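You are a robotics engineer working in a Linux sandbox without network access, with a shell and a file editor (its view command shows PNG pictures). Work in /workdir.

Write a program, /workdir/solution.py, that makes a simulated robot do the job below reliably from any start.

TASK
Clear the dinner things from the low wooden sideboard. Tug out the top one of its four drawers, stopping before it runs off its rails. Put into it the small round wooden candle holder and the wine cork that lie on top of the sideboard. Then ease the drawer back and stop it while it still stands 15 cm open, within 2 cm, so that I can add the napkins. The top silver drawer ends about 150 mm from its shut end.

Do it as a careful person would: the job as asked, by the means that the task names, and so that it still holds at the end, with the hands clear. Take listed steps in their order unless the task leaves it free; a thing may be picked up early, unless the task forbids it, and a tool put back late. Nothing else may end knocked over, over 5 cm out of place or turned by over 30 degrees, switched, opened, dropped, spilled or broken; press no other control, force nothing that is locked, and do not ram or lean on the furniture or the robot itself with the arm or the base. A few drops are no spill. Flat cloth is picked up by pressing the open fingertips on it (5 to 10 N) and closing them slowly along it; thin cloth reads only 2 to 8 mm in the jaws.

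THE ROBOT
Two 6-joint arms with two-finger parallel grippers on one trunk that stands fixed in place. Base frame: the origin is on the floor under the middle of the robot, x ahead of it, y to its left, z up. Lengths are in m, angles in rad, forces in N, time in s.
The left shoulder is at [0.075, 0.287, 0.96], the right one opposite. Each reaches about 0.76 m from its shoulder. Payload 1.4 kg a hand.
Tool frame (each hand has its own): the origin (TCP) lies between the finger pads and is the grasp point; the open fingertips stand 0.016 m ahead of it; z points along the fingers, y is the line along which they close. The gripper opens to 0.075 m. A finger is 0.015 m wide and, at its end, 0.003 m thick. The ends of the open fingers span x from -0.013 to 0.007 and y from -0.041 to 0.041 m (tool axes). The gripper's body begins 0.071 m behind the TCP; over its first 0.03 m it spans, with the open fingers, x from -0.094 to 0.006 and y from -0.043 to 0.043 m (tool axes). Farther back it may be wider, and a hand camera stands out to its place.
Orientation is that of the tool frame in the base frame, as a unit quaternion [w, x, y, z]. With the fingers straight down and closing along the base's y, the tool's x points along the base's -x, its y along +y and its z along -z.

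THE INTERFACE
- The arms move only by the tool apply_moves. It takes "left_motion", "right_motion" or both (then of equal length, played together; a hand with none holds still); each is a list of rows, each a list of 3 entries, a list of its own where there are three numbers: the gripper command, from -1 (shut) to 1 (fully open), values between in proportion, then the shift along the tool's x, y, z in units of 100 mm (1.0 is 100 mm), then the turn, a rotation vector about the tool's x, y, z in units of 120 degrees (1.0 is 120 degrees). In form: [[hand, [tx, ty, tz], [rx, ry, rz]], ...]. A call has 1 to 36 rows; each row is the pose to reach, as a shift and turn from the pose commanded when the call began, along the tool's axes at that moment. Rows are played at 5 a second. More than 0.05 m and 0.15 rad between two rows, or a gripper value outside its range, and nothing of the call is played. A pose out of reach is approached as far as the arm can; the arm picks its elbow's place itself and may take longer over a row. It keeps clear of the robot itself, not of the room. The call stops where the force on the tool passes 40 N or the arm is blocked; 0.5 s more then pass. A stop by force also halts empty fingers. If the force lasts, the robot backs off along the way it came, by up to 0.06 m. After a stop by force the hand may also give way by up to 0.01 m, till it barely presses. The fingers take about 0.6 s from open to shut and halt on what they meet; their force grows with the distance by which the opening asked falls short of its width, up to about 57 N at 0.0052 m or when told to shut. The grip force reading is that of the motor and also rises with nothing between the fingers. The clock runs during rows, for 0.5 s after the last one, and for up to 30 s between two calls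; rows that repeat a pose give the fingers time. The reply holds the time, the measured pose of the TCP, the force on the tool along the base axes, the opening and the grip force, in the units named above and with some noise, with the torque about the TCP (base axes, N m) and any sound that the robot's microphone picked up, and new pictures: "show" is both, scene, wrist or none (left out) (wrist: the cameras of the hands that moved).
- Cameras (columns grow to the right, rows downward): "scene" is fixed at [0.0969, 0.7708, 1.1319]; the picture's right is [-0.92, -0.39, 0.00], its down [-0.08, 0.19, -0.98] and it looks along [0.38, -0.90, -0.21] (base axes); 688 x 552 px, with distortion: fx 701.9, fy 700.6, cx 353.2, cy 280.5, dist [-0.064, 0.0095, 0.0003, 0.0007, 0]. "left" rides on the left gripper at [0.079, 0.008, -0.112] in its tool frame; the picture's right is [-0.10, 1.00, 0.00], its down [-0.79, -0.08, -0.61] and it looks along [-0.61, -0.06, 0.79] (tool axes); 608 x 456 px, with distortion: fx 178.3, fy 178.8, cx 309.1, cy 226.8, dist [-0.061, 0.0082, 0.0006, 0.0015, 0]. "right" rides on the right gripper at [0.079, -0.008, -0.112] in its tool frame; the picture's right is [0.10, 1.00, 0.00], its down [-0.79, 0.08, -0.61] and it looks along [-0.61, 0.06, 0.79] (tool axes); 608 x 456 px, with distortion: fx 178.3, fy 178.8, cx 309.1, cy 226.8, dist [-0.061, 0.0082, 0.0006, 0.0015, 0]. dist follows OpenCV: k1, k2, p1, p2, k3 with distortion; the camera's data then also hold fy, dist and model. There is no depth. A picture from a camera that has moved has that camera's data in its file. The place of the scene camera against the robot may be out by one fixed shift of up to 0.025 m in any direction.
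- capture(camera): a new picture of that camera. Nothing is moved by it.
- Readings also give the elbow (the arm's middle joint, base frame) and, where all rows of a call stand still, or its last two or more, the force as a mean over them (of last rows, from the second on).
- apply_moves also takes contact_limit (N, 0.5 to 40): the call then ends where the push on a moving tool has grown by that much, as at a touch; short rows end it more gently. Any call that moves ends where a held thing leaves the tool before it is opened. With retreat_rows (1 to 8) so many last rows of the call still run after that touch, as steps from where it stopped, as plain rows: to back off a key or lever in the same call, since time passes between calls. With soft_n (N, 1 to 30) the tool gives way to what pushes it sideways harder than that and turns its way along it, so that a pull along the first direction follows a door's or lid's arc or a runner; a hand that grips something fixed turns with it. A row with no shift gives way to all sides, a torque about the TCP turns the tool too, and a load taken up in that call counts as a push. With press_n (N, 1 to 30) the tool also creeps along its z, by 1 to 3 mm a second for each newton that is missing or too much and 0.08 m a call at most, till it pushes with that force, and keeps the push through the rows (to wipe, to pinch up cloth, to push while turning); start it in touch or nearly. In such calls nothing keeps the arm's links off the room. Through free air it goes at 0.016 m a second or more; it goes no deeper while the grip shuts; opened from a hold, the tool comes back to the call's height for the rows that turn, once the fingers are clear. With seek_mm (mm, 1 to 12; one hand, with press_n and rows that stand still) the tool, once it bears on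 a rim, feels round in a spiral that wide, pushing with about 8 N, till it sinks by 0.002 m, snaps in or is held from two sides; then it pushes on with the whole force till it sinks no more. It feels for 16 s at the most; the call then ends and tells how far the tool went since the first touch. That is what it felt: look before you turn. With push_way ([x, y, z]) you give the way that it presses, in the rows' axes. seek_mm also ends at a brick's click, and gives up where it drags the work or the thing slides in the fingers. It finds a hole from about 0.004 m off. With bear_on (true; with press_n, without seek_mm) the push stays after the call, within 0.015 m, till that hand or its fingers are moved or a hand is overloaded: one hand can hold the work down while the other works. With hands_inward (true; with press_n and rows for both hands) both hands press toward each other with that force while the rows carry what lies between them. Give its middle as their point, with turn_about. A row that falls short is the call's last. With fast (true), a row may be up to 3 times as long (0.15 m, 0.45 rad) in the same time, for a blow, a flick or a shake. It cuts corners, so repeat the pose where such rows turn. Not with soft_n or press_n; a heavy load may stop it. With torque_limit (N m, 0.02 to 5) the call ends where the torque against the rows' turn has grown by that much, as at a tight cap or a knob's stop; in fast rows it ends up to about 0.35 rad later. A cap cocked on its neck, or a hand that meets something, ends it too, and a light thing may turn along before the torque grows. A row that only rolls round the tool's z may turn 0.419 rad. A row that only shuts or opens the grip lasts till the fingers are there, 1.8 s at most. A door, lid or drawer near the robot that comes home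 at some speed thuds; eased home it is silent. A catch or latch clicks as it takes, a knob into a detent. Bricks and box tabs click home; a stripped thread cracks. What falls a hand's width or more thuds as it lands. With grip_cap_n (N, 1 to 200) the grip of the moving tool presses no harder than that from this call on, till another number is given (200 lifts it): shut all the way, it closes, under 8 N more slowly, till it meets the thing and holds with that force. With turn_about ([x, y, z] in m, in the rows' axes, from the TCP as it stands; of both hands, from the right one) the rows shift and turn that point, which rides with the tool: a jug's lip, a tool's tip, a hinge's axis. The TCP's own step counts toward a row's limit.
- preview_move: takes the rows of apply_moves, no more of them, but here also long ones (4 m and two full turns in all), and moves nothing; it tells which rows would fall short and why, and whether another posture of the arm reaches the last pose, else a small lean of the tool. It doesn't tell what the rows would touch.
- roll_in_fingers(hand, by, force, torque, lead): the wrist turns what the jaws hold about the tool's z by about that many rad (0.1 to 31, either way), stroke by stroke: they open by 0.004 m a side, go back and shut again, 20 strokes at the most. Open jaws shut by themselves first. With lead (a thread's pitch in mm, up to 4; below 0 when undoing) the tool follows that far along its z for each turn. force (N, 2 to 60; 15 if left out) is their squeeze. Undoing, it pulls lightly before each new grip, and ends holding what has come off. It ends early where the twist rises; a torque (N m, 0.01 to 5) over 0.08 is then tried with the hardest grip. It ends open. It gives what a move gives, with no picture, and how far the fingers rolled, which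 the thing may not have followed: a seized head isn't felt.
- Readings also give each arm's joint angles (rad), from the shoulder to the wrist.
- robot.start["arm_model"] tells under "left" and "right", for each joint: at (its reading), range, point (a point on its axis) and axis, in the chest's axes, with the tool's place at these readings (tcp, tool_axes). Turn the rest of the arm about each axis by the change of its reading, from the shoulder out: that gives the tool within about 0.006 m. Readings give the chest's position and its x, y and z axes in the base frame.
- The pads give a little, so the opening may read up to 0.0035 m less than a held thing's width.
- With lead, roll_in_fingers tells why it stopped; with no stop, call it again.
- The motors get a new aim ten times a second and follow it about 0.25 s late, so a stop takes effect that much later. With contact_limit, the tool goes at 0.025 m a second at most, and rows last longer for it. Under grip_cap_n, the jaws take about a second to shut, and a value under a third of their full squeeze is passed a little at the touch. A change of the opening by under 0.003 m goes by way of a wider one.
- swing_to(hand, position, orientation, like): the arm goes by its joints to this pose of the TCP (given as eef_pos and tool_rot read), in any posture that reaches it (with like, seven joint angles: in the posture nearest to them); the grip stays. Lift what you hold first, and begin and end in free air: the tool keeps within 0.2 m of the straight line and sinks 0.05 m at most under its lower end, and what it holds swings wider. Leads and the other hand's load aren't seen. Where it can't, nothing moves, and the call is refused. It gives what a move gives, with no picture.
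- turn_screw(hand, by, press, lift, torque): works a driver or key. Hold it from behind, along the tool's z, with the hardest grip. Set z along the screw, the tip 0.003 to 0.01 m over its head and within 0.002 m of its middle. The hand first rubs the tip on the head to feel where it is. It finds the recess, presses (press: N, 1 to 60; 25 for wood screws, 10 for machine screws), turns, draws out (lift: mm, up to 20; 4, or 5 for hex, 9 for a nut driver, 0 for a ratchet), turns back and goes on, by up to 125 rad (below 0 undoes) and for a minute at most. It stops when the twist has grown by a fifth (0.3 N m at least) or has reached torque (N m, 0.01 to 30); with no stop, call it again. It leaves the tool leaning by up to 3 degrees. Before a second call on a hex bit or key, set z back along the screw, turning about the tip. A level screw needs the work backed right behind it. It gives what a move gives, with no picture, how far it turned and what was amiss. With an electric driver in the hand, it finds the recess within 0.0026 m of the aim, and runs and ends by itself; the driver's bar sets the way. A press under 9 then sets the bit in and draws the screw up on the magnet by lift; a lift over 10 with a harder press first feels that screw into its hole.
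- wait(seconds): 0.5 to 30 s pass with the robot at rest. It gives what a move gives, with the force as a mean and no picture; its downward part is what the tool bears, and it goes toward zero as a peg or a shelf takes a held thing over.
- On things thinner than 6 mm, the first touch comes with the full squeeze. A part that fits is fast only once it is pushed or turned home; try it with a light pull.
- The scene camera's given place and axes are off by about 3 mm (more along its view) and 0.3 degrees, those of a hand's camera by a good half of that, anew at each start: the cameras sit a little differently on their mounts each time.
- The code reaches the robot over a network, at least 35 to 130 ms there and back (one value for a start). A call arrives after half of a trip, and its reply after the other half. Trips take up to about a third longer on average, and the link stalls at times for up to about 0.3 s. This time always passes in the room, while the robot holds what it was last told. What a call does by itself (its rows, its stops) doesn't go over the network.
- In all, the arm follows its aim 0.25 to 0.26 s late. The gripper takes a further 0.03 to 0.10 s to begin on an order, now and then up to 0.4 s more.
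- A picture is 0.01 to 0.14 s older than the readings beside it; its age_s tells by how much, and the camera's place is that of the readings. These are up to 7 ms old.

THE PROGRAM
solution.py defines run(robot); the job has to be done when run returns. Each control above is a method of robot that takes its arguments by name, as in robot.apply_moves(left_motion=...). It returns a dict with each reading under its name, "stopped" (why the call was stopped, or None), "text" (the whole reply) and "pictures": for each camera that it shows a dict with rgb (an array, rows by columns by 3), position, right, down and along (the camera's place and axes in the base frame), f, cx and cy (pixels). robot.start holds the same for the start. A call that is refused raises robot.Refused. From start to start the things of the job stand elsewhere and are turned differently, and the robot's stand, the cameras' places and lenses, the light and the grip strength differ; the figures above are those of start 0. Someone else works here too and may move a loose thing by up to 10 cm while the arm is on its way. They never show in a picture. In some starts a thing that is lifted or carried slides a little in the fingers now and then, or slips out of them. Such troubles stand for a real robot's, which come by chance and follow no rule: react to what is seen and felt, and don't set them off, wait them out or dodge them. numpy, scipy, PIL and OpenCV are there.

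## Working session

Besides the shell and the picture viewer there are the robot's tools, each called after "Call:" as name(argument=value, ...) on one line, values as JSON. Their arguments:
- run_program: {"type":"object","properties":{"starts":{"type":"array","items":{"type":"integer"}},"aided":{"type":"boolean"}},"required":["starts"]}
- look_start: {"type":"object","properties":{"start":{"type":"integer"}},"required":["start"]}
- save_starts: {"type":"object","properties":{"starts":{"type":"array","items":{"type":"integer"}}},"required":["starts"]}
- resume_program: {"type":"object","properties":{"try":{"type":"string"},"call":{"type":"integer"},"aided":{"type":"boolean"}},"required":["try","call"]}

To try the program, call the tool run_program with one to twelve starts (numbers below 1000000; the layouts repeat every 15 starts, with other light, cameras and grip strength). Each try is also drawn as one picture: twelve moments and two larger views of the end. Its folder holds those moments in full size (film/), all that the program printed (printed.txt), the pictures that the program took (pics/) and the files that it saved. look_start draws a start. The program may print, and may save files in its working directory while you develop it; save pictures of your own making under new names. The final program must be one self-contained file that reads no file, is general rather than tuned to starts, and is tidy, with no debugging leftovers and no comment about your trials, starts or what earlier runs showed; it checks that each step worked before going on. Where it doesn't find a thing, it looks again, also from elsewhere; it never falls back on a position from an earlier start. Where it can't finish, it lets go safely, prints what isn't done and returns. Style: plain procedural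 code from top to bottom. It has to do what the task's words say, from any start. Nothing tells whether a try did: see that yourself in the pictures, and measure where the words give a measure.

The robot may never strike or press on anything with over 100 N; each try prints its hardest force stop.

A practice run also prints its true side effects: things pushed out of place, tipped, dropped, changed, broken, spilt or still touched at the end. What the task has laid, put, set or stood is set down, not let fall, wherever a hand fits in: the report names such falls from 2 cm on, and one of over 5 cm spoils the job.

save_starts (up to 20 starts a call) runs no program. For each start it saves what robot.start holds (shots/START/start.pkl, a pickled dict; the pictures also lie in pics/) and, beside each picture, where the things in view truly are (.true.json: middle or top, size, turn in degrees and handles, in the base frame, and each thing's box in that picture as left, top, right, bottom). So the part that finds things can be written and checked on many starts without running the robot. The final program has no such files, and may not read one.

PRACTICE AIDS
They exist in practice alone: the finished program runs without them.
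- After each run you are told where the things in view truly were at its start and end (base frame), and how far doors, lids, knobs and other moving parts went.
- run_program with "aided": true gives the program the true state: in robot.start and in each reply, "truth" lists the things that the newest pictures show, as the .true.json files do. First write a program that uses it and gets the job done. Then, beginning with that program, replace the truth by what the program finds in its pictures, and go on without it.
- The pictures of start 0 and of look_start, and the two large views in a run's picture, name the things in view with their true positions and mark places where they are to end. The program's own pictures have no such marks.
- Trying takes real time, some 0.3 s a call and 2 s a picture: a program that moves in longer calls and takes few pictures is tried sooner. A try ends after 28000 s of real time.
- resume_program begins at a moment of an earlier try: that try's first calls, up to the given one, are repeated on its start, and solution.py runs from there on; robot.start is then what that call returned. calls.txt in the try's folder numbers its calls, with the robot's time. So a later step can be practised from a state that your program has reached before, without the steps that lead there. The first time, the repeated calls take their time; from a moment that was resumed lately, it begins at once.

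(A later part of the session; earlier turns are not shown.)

View /workdir/pics/ov0.png

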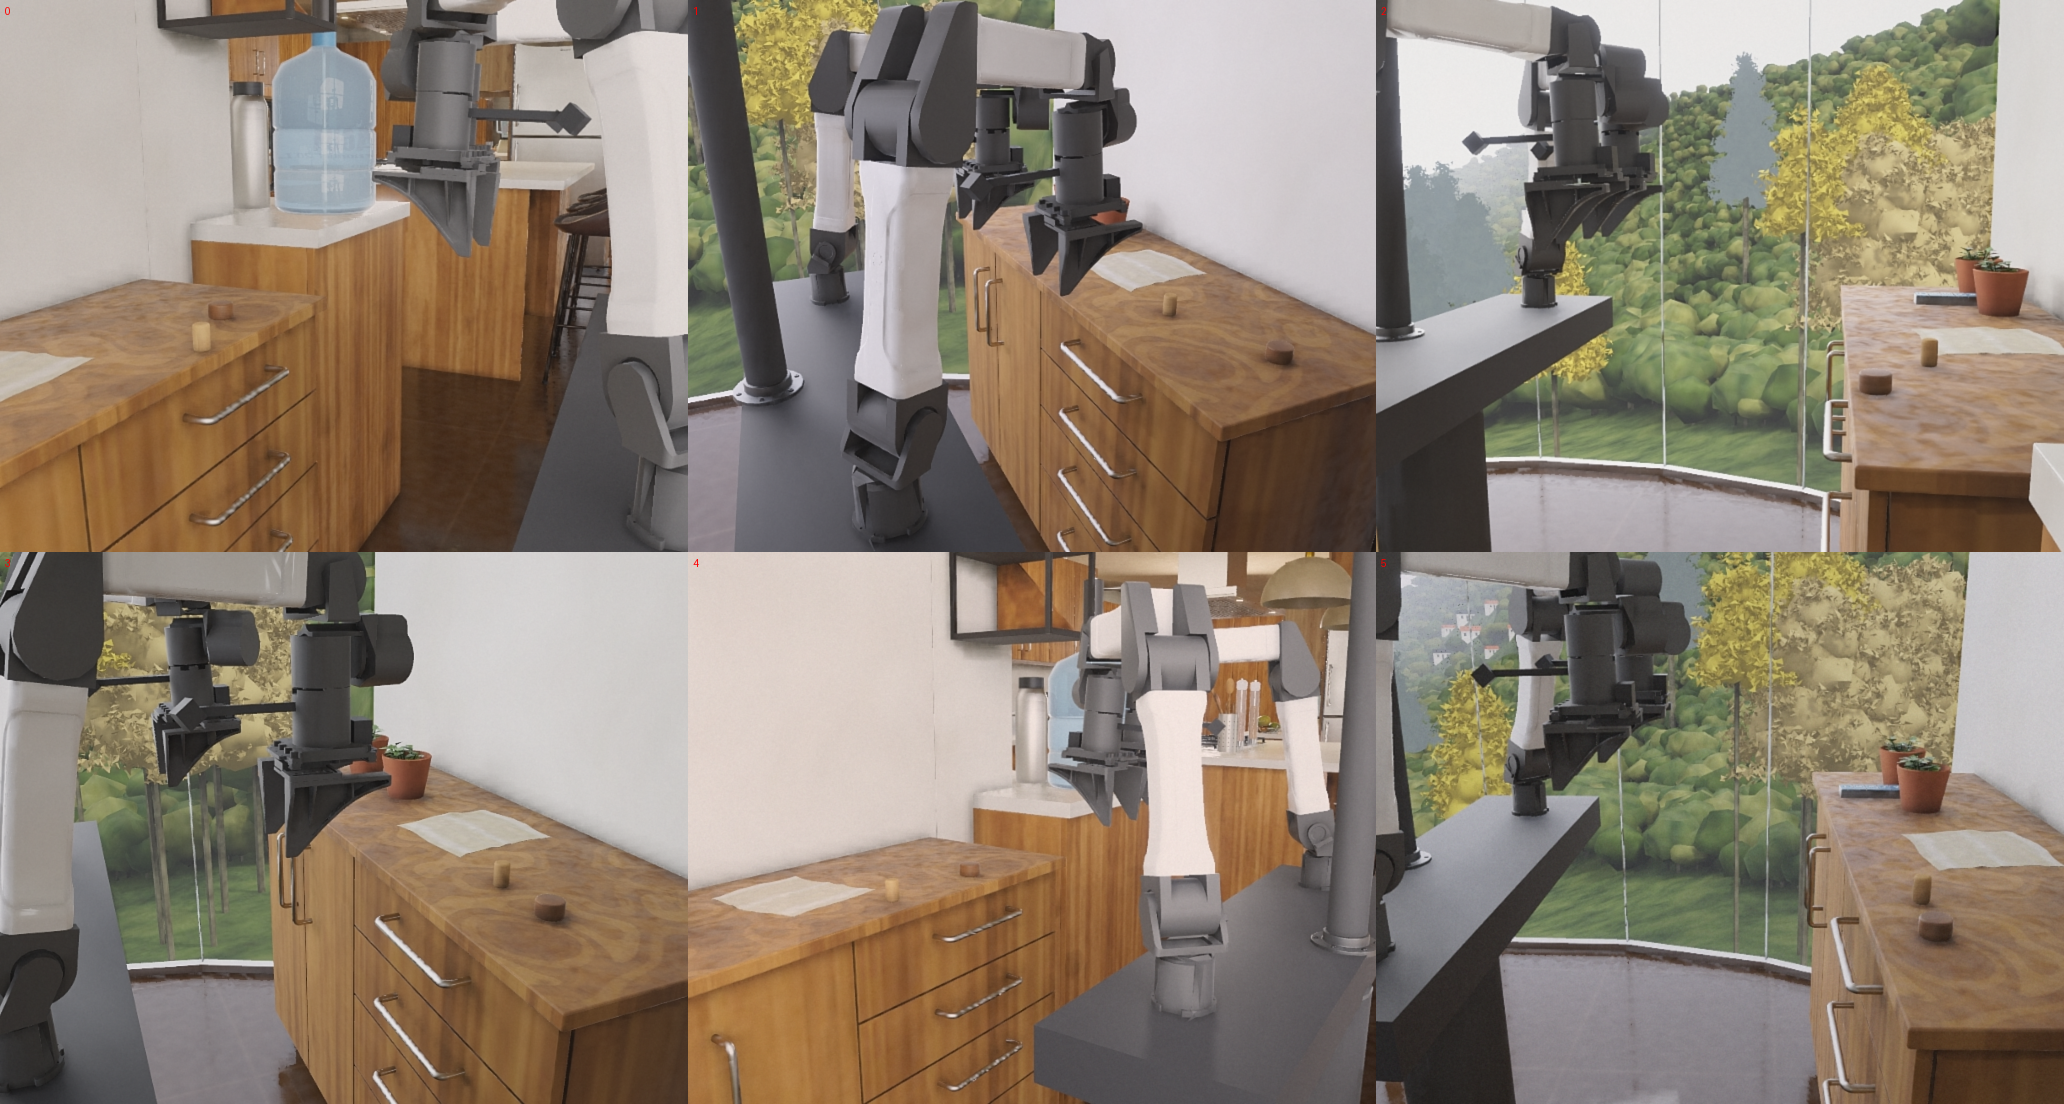

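View /workdir/pics/ov6.png

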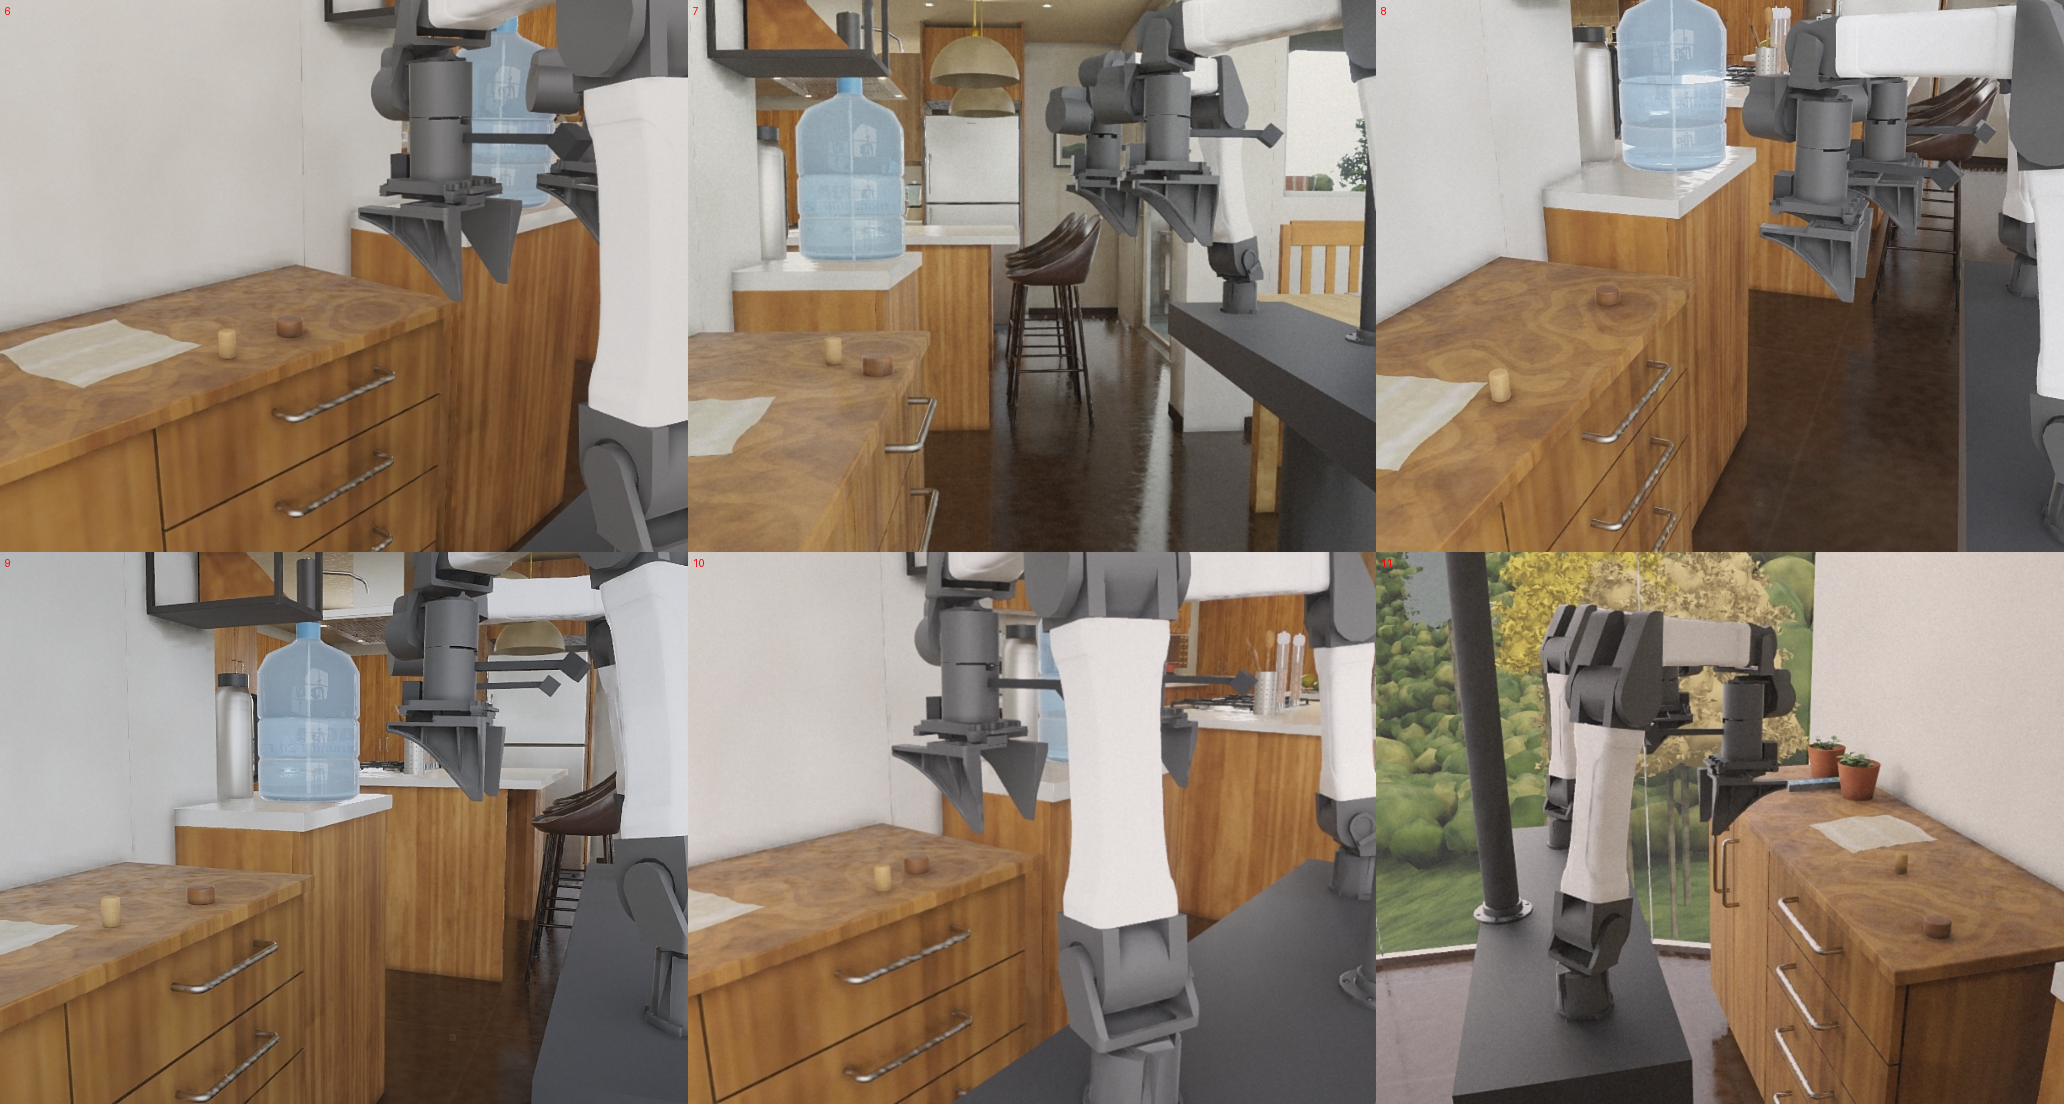

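View /workdir/pics/ov12.png

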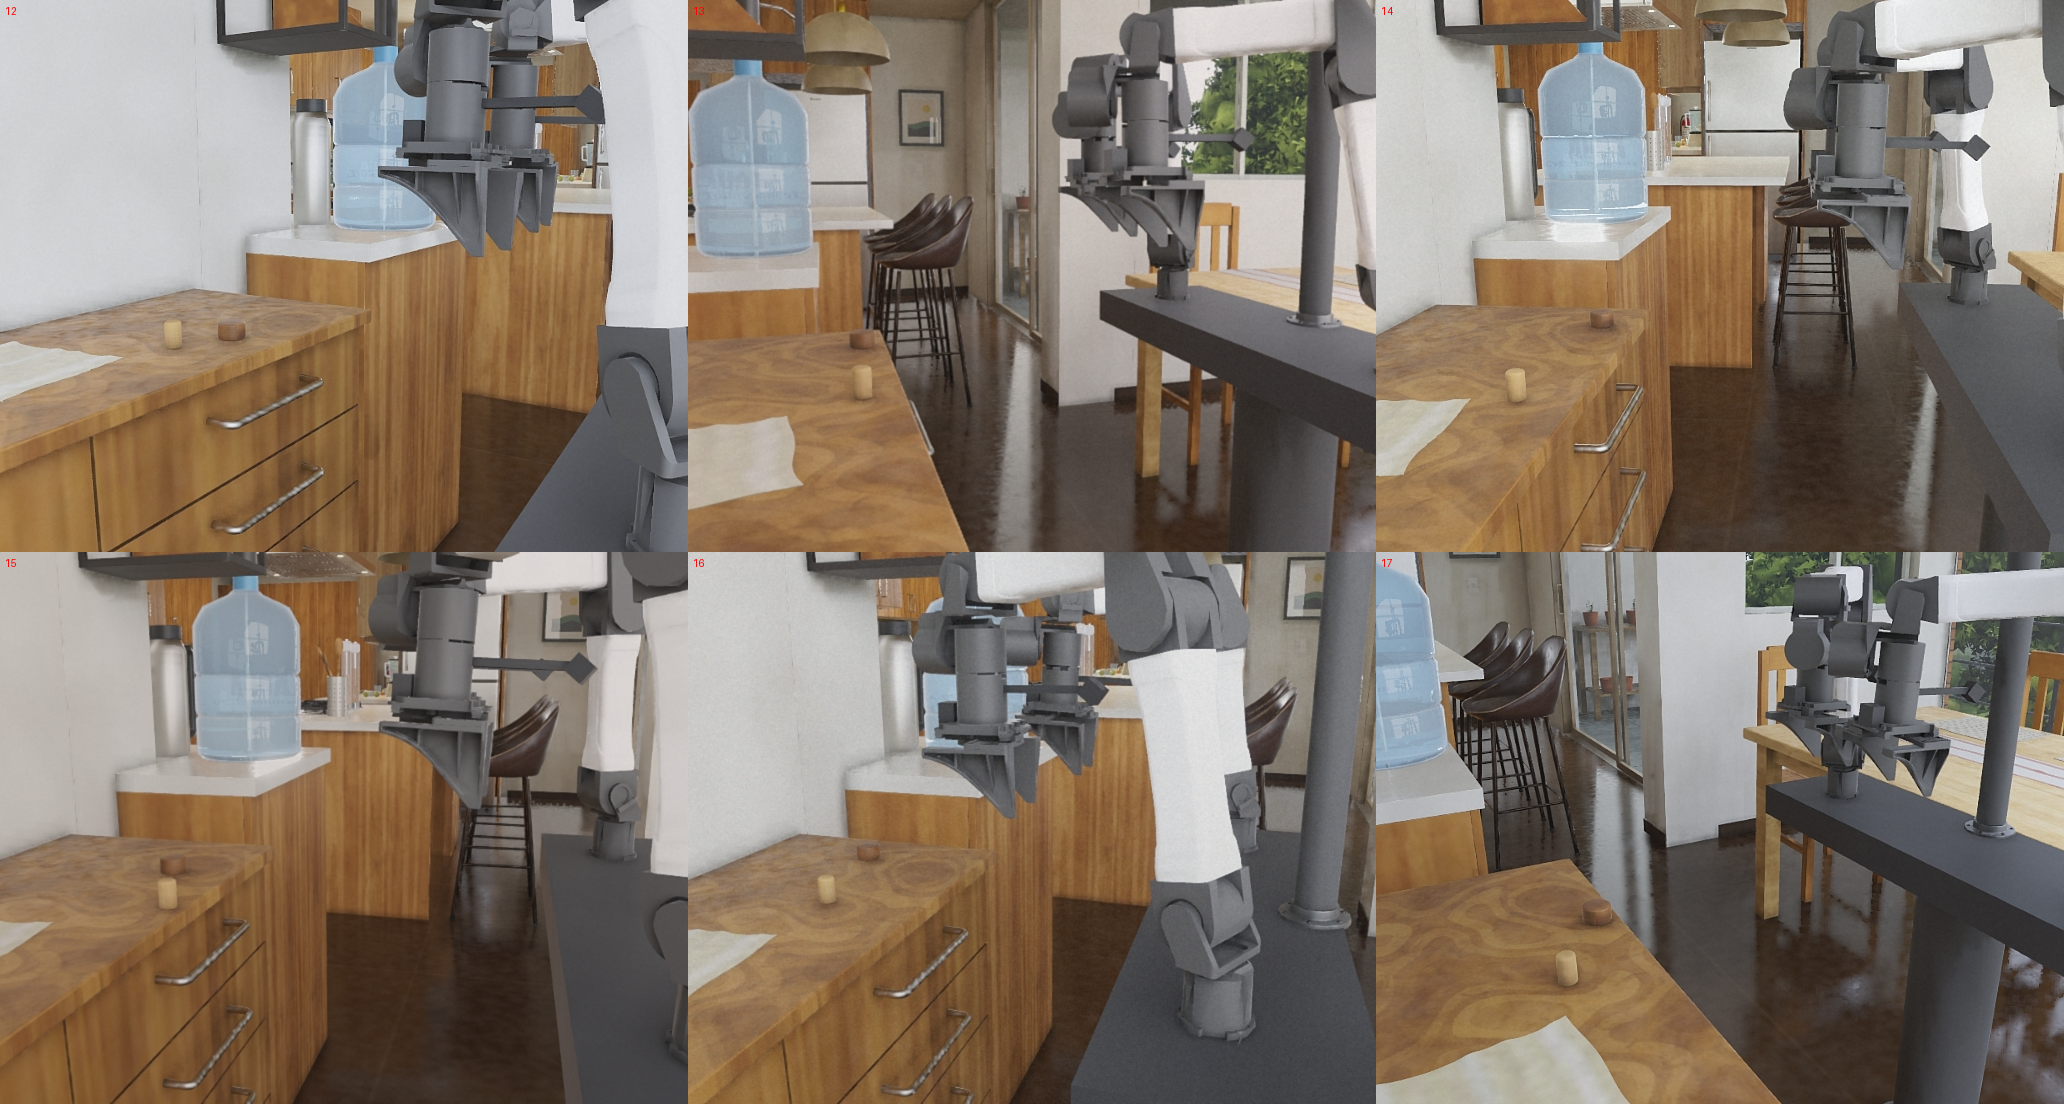

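```bash
cd /workdir; cat > lib.py <<'E'
import pickle,json,numpy as np,cv2
from PIL import Image,ImageDraw
from scipy.spatial.transform import Rotation as Rot
from scipy.optimize import least_squares
def load(s):
    d=pickle.load(open(f'shots/{s}/start.pkl','rb'));T={};B={}
    for c in ['scene','left','right']:
        for t in json.load(open(f'shots/{s}/pics/000_{c}.true.json'))['things']:
            B[c,t['name']]=t.get('box');T[t['name']]=t
    return d,T,B
def project(p,P):
    P=np.asarray(P,float)
    c=(P-p['position'])@np.array([p['right'],p['down'],p['along']]).T
    x=c[...,0]/c[...,2];y=c[...,1]/c[...,2];k1,k2,p1,p2,k3=p['dist'];r=x*x+y*y
    g=1+k1*r+k2*r*r+k3*r**3
    return np.stack([p['f']*(x*g+2*p1*x*y+p2*(r+2*x*x))+p['cx'],p['fy']*(y*g+p1*(r+2*y*y)+2*p2*x*y)+p['cy']],-1)
def ray(p,uv):
    K=np.array([[p['f'],0,p['cx']],[0,p['fy'],p['cy']],[0,0,1]])
    n=cv2.undistortPointsIter(np.array(uv,float).reshape(-1,1,2),K,np.array(p['dist']),None,None,(3,50,1e-6))[:,0]
    v=np.c_[n,np.ones(len(n))]@np.array([p['right'],p['down'],p['along']])
    return v/np.linalg.norm(v,axis=1)[:,None]
E
cat > a1.py <<'E'
from lib import *
for s in range(20):
    d,T,B=load(s)
    o=[]
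    for c in ['scene','left','right']:
      for n in ['wine cork','candle holder']:
        b=B.get((c,n))
        if b: o.append((c[0],n[0],np.round(np.array([b[0]+b[2],b[1]+b[3]])/2-project(d['pictures'][c],T[n]['centre']),1).tolist()))
    print(s,o)
W=Image.new('RGB',(1600,1200))
for i,s in enumerate([0,1,5,11]):
    d,T,B=load(s)
    p=d['pictures']['right']
    im=Image.fromarray(p['rgb']).crop((200,130,467,330)).resize((801,600),Image.BICUBIC);D=ImageDraw.Draw(im)
    for P in [T['wine cork']['centre'],T['candle holder']['centre'],T['top silver drawer']['handles'][0]]:
        u,v=(project(p,P)-[200,130]+.5)*3;D.ellipse((u-3,v-3,u+3,v+3),outline='red')
    W.paste(im,(800*(i%2),600*(i//2)))
W.save('pics/a.png')
E
python3 a1.py
```

```text
0 [('s', 'w', [6.8, -6.5]), ('s', 'c', [5.7, -5.3]), ('l', 'w', [3.7, -5.9]), ('r', 'w', [2.8, -8.4])]
1 [('s', 'w', [4.9, -7.7]), ('s', 'c', [4.4, -7.6]), ('l', 'w', [-1.7, 0.9]), ('r', 'c', [-3.1, -12.3])]
2 [('s', 'w', [-6.2, -4.5]), ('s', 'c', [-7.1, -4.0]), ('l', 'c', [7.2, -6.8]), ('r', 'w', [-11.9, -9.5])]
3 [('s', 'w', [-10.7, -5.4]), ('s', 'c', [-11.4, -4.0]), ('l', 'w', [-3.2, -6.4]), ('r', 'c', [4.6, 1.6])]
4 [('s', 'w', [8.7, 0.5]), ('s', 'c', [8.7, 1.1]), ('l', 'c', [5.1, -9.3]), ('r', 'c', [-12.2, -10.7])]
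5 [('s', 'w', [7.6, -3.0]), ('s', 'c', [9.2, -2.8]), ('l', 'w', [-6.9, -0.1]), ('r', 'w', [-5.8, -6.7])]
6 [('s', 'w', [6.4, -1.0]), ('s', 'c', [5.5, -1.1]), ('l', 'w', [-4.2, 3.9]), ('l', 'c', [-2.9, 4.5]), ('r', 'c', [2.8, -7.8])]
7 [('s', 'w', [-2.7, -5.4]), ('s', 'c', [-3.1, -5.8]), ('l', 'c', [-0.3, -1.6]), ('r', 'w', [-8.4, -0.4]), ('r', 'c', [-7.9, 1.3])]
8 [('s', 'w', [8.2, -15.4]), ('s', 'c', [6.6, -11.5]), ('r', 'w', [13.7, 12.3])]
9 [('s', 'w', [-9.0, -0.9]), ('s', 'c', [-6.9, 0.0]), ('l', 'c', [5.5, -1.6]), ('r', 'c', [1.0, 1.6])]
10 [('s', 'w', [7.2, -0.2]), ('s', 'c', [7.7, 0.4]), ('l', 'w', [-4.2, -0.4]), ('r', 'w', [2.6, -0.4]), ('r', 'c', [5.8, 0.3])]
11 [('s', 'w', [9.2, -5.0]), ('s', 'c', [10.3, -6.2]), ('l', 'c', [19.6, 7.7]), ('r', 'c', [11.5, 1.3])]
12 [('s', 'w', [5.2, -1.4]), ('s', 'c', [5.6, -0.7]), ('l', 'w', [-1.9, -5.1]), ('l', 'c', [-2.2, -1.1]), ('r', 'w', [-7.7, -7.7]), ('r', 'c', [-5.5, -4.9])]
13 [('s', 'w', [-9.2, -4.5]), ('s', 'c', [-6.5, -3.2]), ('l', 'w', [-0.4, 1.9])]
14 [('s', 'w', [5.1, -8.2]), ('s', 'c', [3.4, -4.3])]
15 [('s', 'w', [4.2, -4.4]), ('s', 'c', [3.5, -4.0]), ('l', 'w', [4.0, -5.1]), ('r', 'c', [8.6, -7.5])]
16 [('s', 'w', [6.2, -8.2]), ('s', 'c', [5.0, -7.3]), ('l', 'w', [-2.5, 1.2]), ('r', 'c', [-2.8, -14.0])]
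17 [('s', 'w', [7.9, -0.9]), ('s', 'c', [7.2, -0.2]), ('l', 'c', [7.1, -6.5]), ('r', 'w', [-13.2, -10.3])]
18 [('s', 'w', [-11.9, -1.9]), ('s', 'c', [-10.8, -1.3]), ('l', 'w', [-3.4, -3.3]), ('r', 'w', [5.7, 2.6]), ('r', 'c', [9.1, 2.0])]
19 [('s', 'w', [10.3, -7.6]), ('s', 'c', [7.5, -6.1]), ('l', 'c', [5.7, -8.7]), ('r', 'c', [-12.0, -10.2])]
```

View /workdir/pics/a.png

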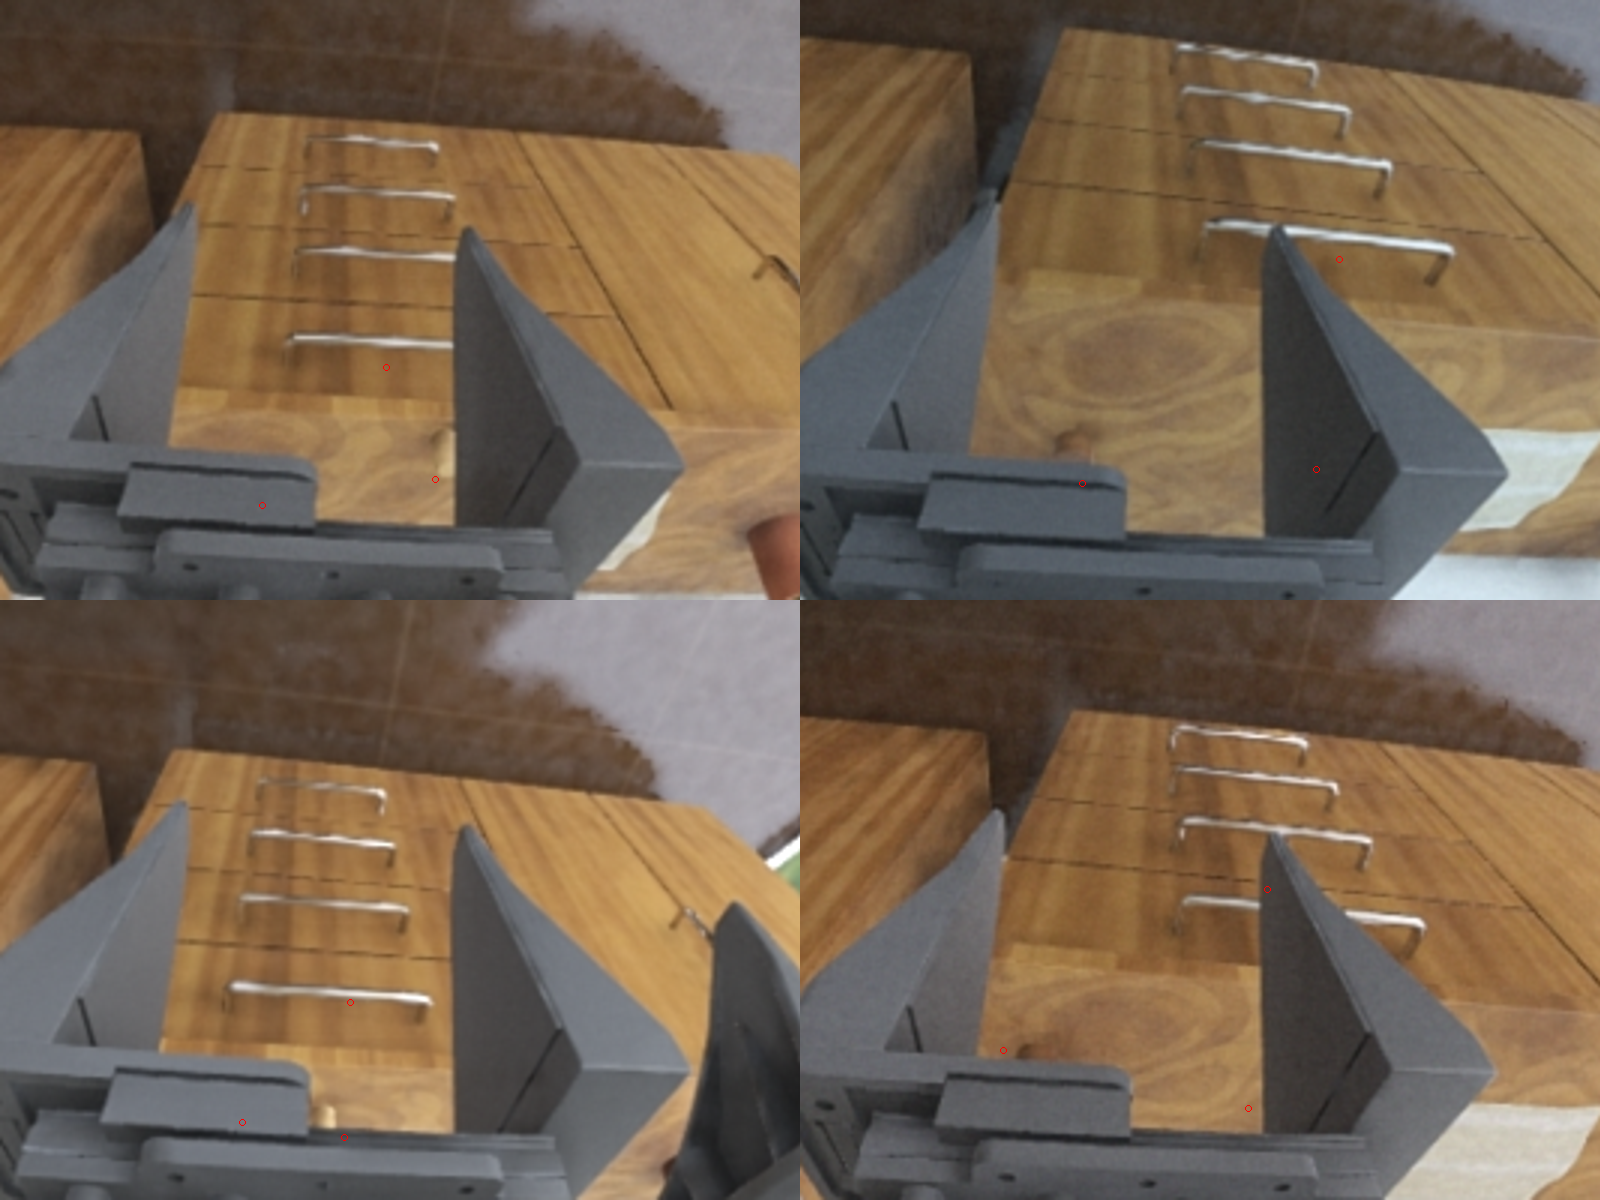

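```bash
cd /workdir; cat >> lib.py <<'E'
def cyl(c,r,h):
    a=np.linspace(0,2*np.pi,24)
    return np.array([[c[0]+r*np.cos(t),c[1]+r*np.sin(t),c[2]+z] for t in a for z in(-h/2,h/2)])
def fixscene(d,T,B):
    p=dict(d['pictures']['scene']);p0=p['position'].copy()
    def res(x):
        p['position']=p0+x;o=list(x*60)
        for n in ['wine cork','candle holder']:
            b=B['scene',n];o+=list(np.array([b[0]+b[2],b[1]+b[3]])/2-project(p,T[n]['centre']))
        return o
    x=least_squares(res,np.zeros(3)).x;p['position']=p0+x
    return p
E
cat > a2.py <<'E'
from lib import *
# hand-picked pixels, triangulated in the sideboard frame
obs={'front right top corner':{1:(1223-688,428),3:(563,1021-552),5:(1827-1376,1027-552),2:(1855-1376,466),13:(878-688,333),17:(1570-1376,860-552),12:(370,311),7:(928-688,331)},
'back right top corner':{0:(143,280),6:(294,264),8:(1502-1376,257),12:(196,289),9:(126,862-552),10:(880-688,823-552),4:(951-688,838-552),14:(1437-1376,305)},
'handle left end':{0:(212,421),6:(297,418),7:(916-688,448),8:(1612-1376,439),14:(1606-1376,449),1:(1063-688,343),3:(378,918-552),5:(1834-1376,921-552)},
'handle right end':{0:(287,372),6:(392,376),7:(934-688,401),8:(1667-1376,367),14:(1640-1376,387),1:(1118-688,400),3:(443,983-552),5:(1847-1376,989-552)},
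'handle2 left':{0:(217,523),6:(300,514),8:(1619-1376,527),1:(1061-688,412),3:(377,1000-552),5:(1833-1376,1005-552)},
'handle3 left':{1:(1060-688,474),3:(376,1076-552),5:(1831-1376,1083-552)},
'gap12 left':{6:(165,531),12:(99,548),1:(1041-688,348),3:(354,925-552),4:(860-688,1024-552),10:(714-688,1103-552)},
'gap12 right':{6:(439,394),12:(358,404),1:(1208-688,517),0:(315,395),9:(303,971-552)},
'front top left':{6:(154,429),12:(90,436),0:(78,445),4:(853-688,942-552),3:(353,851-552)},
'plate front right top':{7:(1168-688,303),13:(1100-688,290),17:(1767-1376,784-552)},
}
for k,o in obs.items():
    A=np.zeros((3,3));b=np.zeros(3);L=[]
    for s,uv in o.items():
        d,T,B=load(s);p=fixscene(d,T,B);h=np.array(T['top silver drawer']['handles'][0])*[1,1,0]*('plate' not in k)
        v=ray(p,uv)[0];M=np.eye(3)-np.outer(v,v);A+=M;b+=M@(p['position']-h);L.append((p,h,uv))
    X=np.linalg.solve(A,b);print(k,X.round(4),[np.abs(project(p,X+h)-uv).max().round(1).item() for p,h,uv in L])
E
python3 a2.py
```

```text
front right top corner [ 0.0152 -0.3178  0.8218] [7.5, 7.2, 71.0, 10.5, 7.6, 5.3, 5.1, 8.2]
back right top corner [ 0.4377 -0.313   0.8257] [3.8, 4.8, 2.0, 2.4, 3.8, 5.3, 19.5, 3.2]
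handle left end [7.000e-04 1.061e-01 7.526e-01] [1.4, 2.3, 2.0, 1.0, 1.3, 2.4, 2.0, 1.2]
handle right end [ 2.000e-04 -1.058e-01  7.516e-01] [0.4, 0.7, 0.2, 2.4, 1.1, 0.3, 0.8, 4.7]
handle2 left [0.0009 0.1052 0.6021] [1.3, 2.5, 0.5, 1.4, 1.4, 1.8]
handle3 left [0.0101 0.1238 0.4359] [0.6, 0.5, 0.1]
gap12 left [0.0419 0.2999 0.6496] [2.3, 4.5, 0.6, 0.5, 1.6, 3.4]
gap12 right [ 0.0414 -0.2929  0.6459] [0.4, 2.1, 3.5, 3.6, 0.4]
front top left [0.0384 0.3033 0.7957] [1.4, 1.0, 1.6, 0.3, 1.8]
plate front right top [ 0.1681 -0.4182  0.8619] [1.5, 1.0, 2.4]
```

```bash
cd /workdir; cat > kin.py <<'E'
import numpy as np
from scipy.spatial.transform import Rotation as Rot
from scipy.optimize import least_squares
def rodr(a,t):
    K=np.array([[0,-a[2],a[1]],[a[2],0,-a[0]],[-a[1],a[0],0]]);return np.eye(3)+np.sin(t)*K+(1-np.cos(t))*K@K
def fk(m,q,pts=False):
    R=np.eye(3);t=np.zeros(3);P=[];A=[]
    for a,p,q0,qi in zip(m['axis'],m['point'],m['at'],q):
        a=np.array(a);p=np.array(p);P.append(R@p+t+[0,0,.96]);A.append(R@a)
        if not a.any(): continue
        r=rodr(a/np.linalg.norm(a),qi-q0);t=t+R@(p-r@p);R=R@r
    pos=R@np.array(m['tcp'])+t+[0,0,.96];rot=R@np.array(m['tool_axes']).T
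    return (pos,rot,np.array(P),np.array(A)) if pts else (pos,rot)
def ik(m,pos,rot,q=None):
    q=np.array(m['at'] if q is None else q,float);lo,hi=np.array(m['range']).T
    for i in range(80):
        p,R,P,A=fk(m,q,True);e=np.r_[pos-p,.25*Rot.from_matrix(rot@R.T).as_rotvec()]
        if np.linalg.norm(e)<1e-4:break
        J=np.r_[np.cross(A,p-P).T,.25*A.T];dq=J.T@np.linalg.solve(J@J.T+(1e-5+.05*e@e+.01*np.linalg.norm(e))*np.eye(6),e)
        q=np.clip(q+dq*min(1,.3/np.abs(dq).max()),lo,hi)
    return q,np.linalg.norm(e)
def ori(az,tilt,roll=0):
    return Rot.from_euler('ZYZ',[az,180-tilt,roll],degrees=True).as_matrix()
E
cat > a3.py <<'E'
from lib import *;from kin import *
np.set_printoptions(precision=3,suppress=True)
d,T,B=load(12);m=d['arm_model']['left']
print(ori(0,0),ori(0,45))
for q4 in np.arange(2.2,3.06,.1):
    q=np.array(m['at']);q[3]=q4;p,R,P,A=fk(m,q,True);print(round(q4,2),np.linalg.norm(P[4]-P[1]).round(4),end=' | ')
print()
for tilt in [30,40,50,55,60,65,70,80]:
  o=[]
  for roll in [0,20,30,45,90]:
    for r in np.arange(.55,.8,.002):
        q,e=ik(m,np.array([.06+r,.3,.855]),ori(0,tilt,roll))
        if e>5e-4:break
        ql=q
    o.append(round(r-.002,3).item())
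    if roll==0:q0=ql
  print(tilt,o,q0)
for x in [.61,.46,.35,.25,.21]:
  for tilt in [45,30,0]:
    for roll in [90,-90]:
        print(x,tilt,roll,*ik(m,np.array([x,0.03,.75]),ori(0,tilt,roll)),ori(0,tilt,roll)[:,0])
E
python3 a3.py
```

```text
[[-1.  0.  0.]
 [ 0.  1.  0.]
 [-0.  0. -1.]] [[-0.707  0.     0.707]
 [ 0.     1.     0.   ]
 [-0.707  0.    -0.707]]
2.2 0.2878 | 2.3 0.266 | 2.4 0.2436 | 2.5 0.2206 | 2.6 0.197 | 2.7 0.1729 | 2.8 0.1485 | 2.9 0.1237 | 3.0 0.0986 | 
30 [0.602, 0.604, 0.608, 0.614, 0.644] [-0.     1.268  0.     0.359  0.991  1.571 -0.   ]
40 [0.646, 0.648, 0.65, 0.656, 0.682] [-0.     1.362  0.     0.24   0.841  1.571 -0.   ]
50 [0.684, 0.686, 0.688, 0.694, 0.716] [-0.     1.341  0.     0.379  0.549  1.571 -0.   ]
55 [0.702, 0.704, 0.706, 0.71, 0.73] [-0.     1.37   0.     0.376  0.435  1.571 -0.   ]
60 [0.72, 0.72, 0.722, 0.726, 0.742] [-0.     1.468  0.     0.24   0.386  1.571 -0.   ]
65 [0.734, 0.734, 0.736, 0.738, 0.752] [-0.     1.479  0.     0.284  0.244  1.571 -0.   ]
70 [0.746, 0.746, 0.748, 0.75, 0.76] [-0.     1.486  0.     0.341  0.093  1.571 -0.   ]
80 [0.764, 0.764, 0.764, 0.766, 0.766] [-0.     1.554  0.     0.353 -0.162  1.571 -0.   ]
0.61 45 90 [ 0.628  1.225  0.     1.1    0.135  1.999 -1.097] 4.361155017114767e-07 [-0.  1. -0.]
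0.61 45 -90 [ 0.482  1.056  0.     1.478 -0.118  1.905  1.925] 1.94053577989058e-07 [-0. -1. -0.]
0.61 30 90 [ 0.592  1.427  0.     0.532  0.736  1.854 -1.043] 9.310155693156835e-06 [-0.  1. -0.]
0.61 30 -90 [0.451 1.131 0.    1.143 0.388 1.79  1.968] 1.8777912558046703e-06 [-0. -1. -0.]
0.61 0 90 [ 0.519  1.432  0.     0.415  1.118  1.57  -1.08 ] 0.07128715111846075 [-0.  1. -0.]
0.61 0 -90 [0.39  1.595 0.    0.089 1.36  1.571 1.977] 0.044210679701735825 [-0. -1. -0.]
0.46 45 90 [ 0.838  0.887  0.     1.825 -0.16   2.124 -0.905] 3.382410975308988e-05 [-0.  1. -0.]
0.46 45 -90 [ 0.675  0.762  0.     2.151 -0.435  2.028  2.059] 0.006663063661431338 [-0. -1. -0.]
0.46 30 90 [ 0.781  0.893  0.     1.621  0.238  1.93  -0.862] 7.750983089554521e-07 [-0.  1. -0.]
0.46 30 -90 [0.619 0.736 0.    1.956 0.009 1.865 2.059] 0.016345979632638744 [-0. -1. -0.]
0.46 0 90 [ 0.665  1.194  0.     0.886  1.062  1.571 -0.905] 1.3397547969611846e-06 [-0.  1. -0.]
0.46 0 -90 [0.514 0.967 0.    1.338 0.837 1.571 2.059] 0.00650541038038761 [-0. -1. -0.]
0.35 45 90 [ 1.069  0.752  0.     2.107 -0.166  2.239 -0.66 ] 7.862368220011411e-06 [-0.  1. -0.]
0.35 45 -90 [ 0.912  0.63   0.     2.476 -0.517  2.163  2.059] 0.06331314071274306 [-0. -1. -0.]
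0.35 30 90 [ 0.988  0.716  0.     1.977  0.141  2.002 -0.65 ] 4.5033775163717016e-05 [-0.  1. -0.]
0.35 30 -90 [ 0.822  0.551  0.     2.335 -0.122  1.944  2.059] 0.066164562036358 [-0. -1. -0.]
0.35 0 90 [ 0.825  0.856  0.     1.556  0.729  1.571 -0.746] 1.3879376320666956e-05 [-0.  1. -0.]
0.35 0 -90 [0.66  0.679 0.    1.899 0.563 1.57  2.059] 0.04334609958506206 [-0. -1. -0.]
0.25 45 90 [ 1.344  0.693  0.     2.205  0.023  2.331 -0.315] 9.243956694998381e-05 [-0.  1. -0.]
0.25 45 -90 [ 1.203  0.544  0.     2.659 -0.438  2.281  2.059] 0.14267364797163143 [-0. -1. -0.]
0.25 30 90 [ 1.243  0.625  0.     2.15   0.182  2.064 -0.375] 5.496268425110289e-06 [-0.  1. -0.]
0.25 30 -90 [ 1.084  0.429  0.     2.57  -0.136  2.018  2.059] 0.13343426485306162 [-0. -1. -0.]
0.25 0 90 [ 1.026  0.678  0.     1.901  0.562  1.571 -0.544] 1.724447400099414e-07 [-0.  1. -0.]
0.25 0 -90 [0.855 0.489 0.    2.257 0.395 1.566 2.059] 0.09282687529762915 [-0. -1. -0.]
0.21 45 90 [ 1.468  0.692  0.     2.195  0.152  2.351 -0.145] 1.9763515957818052e-05 [-0.  1. -0.]
0.21 45 -90 [ 1.325  0.516  0.     2.703 -0.375  2.31   2.059] 0.1777737903026549 [-0. -1. -0.]
0.21 30 90 [ 1.361  0.609  0.     2.179  0.234  2.082 -0.241] 1.1554076829119164e-06 [-0.  1. -0.]
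0.21 30 -90 [ 1.203  0.391  0.     2.633 -0.114  2.039  2.059] 0.16489700959501674 [-0. -1. -0.]
0.21 0 90 [ 1.125  0.627  0.     1.998  0.516  1.571 -0.446] 3.400613043486119e-05 [-0.  1. -0.]
0.21 0 -90 [0.953 0.426 0.    2.371 0.343 1.563 2.059] 0.11767784081859778 [-0. -1. -0.]
```

```bash
cd /workdir; cat > base.py <<'E'
import numpy as np, pickle
from scipy.spatial.transform import Rotation as Rot
np.set_printoptions(precision=4,suppress=True)
def ori(az,tilt,roll=0):
    return Rot.from_euler('ZYZ',[az,180-tilt,roll],degrees=True).as_matrix()
S={}
def pose(h):
    r=S['r'];return np.array(r[h+'_eef_pos']),Rot.from_quat(r[h+'_tool_rot'],scalar_first=True).as_matrix()
def rows(h,p,R,g,step=.03,hold=1):
    p0,R0=pose(h);d=R0.T@(np.array(p)-p0);w=Rot.from_matrix(R0.T@R).as_rotvec()
    n=int(max(np.linalg.norm(d)/step,np.linalg.norm(w)/.12))+1
    return [[g,(d*10*min(1,i/n)).tolist(),(w*min(1,i/n)/np.radians(120)).tolist()] for i in range(1,n+1+hold)]
def go(robot,h,p,R,g,step=.03,hold=1,**k):
    r=robot.apply_moves(**{h+'_motion':rows(h,p,R,g,step,hold)},**k);S['r']=r
    p1,R1=pose(h)
    print(r['t'],h,np.array(p),'err',p1-p,np.degrees(Rot.from_matrix(R1@R.T).as_rotvec()).round(1),r['stopped'],r[h+'_contact_force'],r[h+'_gripper_width'],r[h+'_joint angles'])
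    return r
E
cat base.py > solution.py; cat >> solution.py <<'E'
def run(robot):
    S['r']=robot.start
    T={t['name']:t for t in robot.start['truth']}
    H=np.array(T['top silver drawer']['handles'][0])
    r=go(robot,'left',[.36,.2,1.04],ori(-15,42),-1,show='wrist')
    print(r['text']);print(r.keys())
    go(robot,'right',[.36,-.2,1.04],ori(15,42),-1,show='both')
    for tilt in [50,60,70]:
        for rr in [.68,.69,.70,.72,.73,.74,.75]:
            pv=robot.preview_move(left_motion=rows('left',[.06+rr*.94,.3-rr*.342,.855],ori(-20,tilt),1))
            print(tilt,rr,pv['text'] if 'text' in pv else pv)
    print(pv.keys())
    go(robot,'right',[.3,-.4,1.04],ori(0,20),-1)
    R=ori(0,45,90)
    for d in [.2,.12,.06]:
        go(robot,'left',H-d*R[:,2],R,.3,show='both' if d==.06 else 'wrist')
    go(robot,'left',H-.25*R[:,2],R,.3)
    for n in ['wine cork','candle holder']:
        c=np.array(T[n]['centre']);h='left' if c[1]>0 else 'right';s=1 if h=='left' else -1
        az=np.degrees(np.arctan2(c[1]-.3*s,c[0]-.06));u=np.array([np.cos(np.radians(az)),np.sin(np.radians(az)),0])
        R=ori(az,55)
        go(robot,h,c-.15*u+[0,0,.15],R,1,show='wrist')
        go(robot,h,c-.08*u+[0,0,.08],R,1,show='wrist')
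        go(robot,h,c-.06*u+[0,0,.04],R,1,show='both')
        go(robot,h,c-.15*u+[0,0,.15],R,1)
        go(robot,h,[.3,.4*s,1.04],ori(0,20),1)
E
```

```text
(no output)
```

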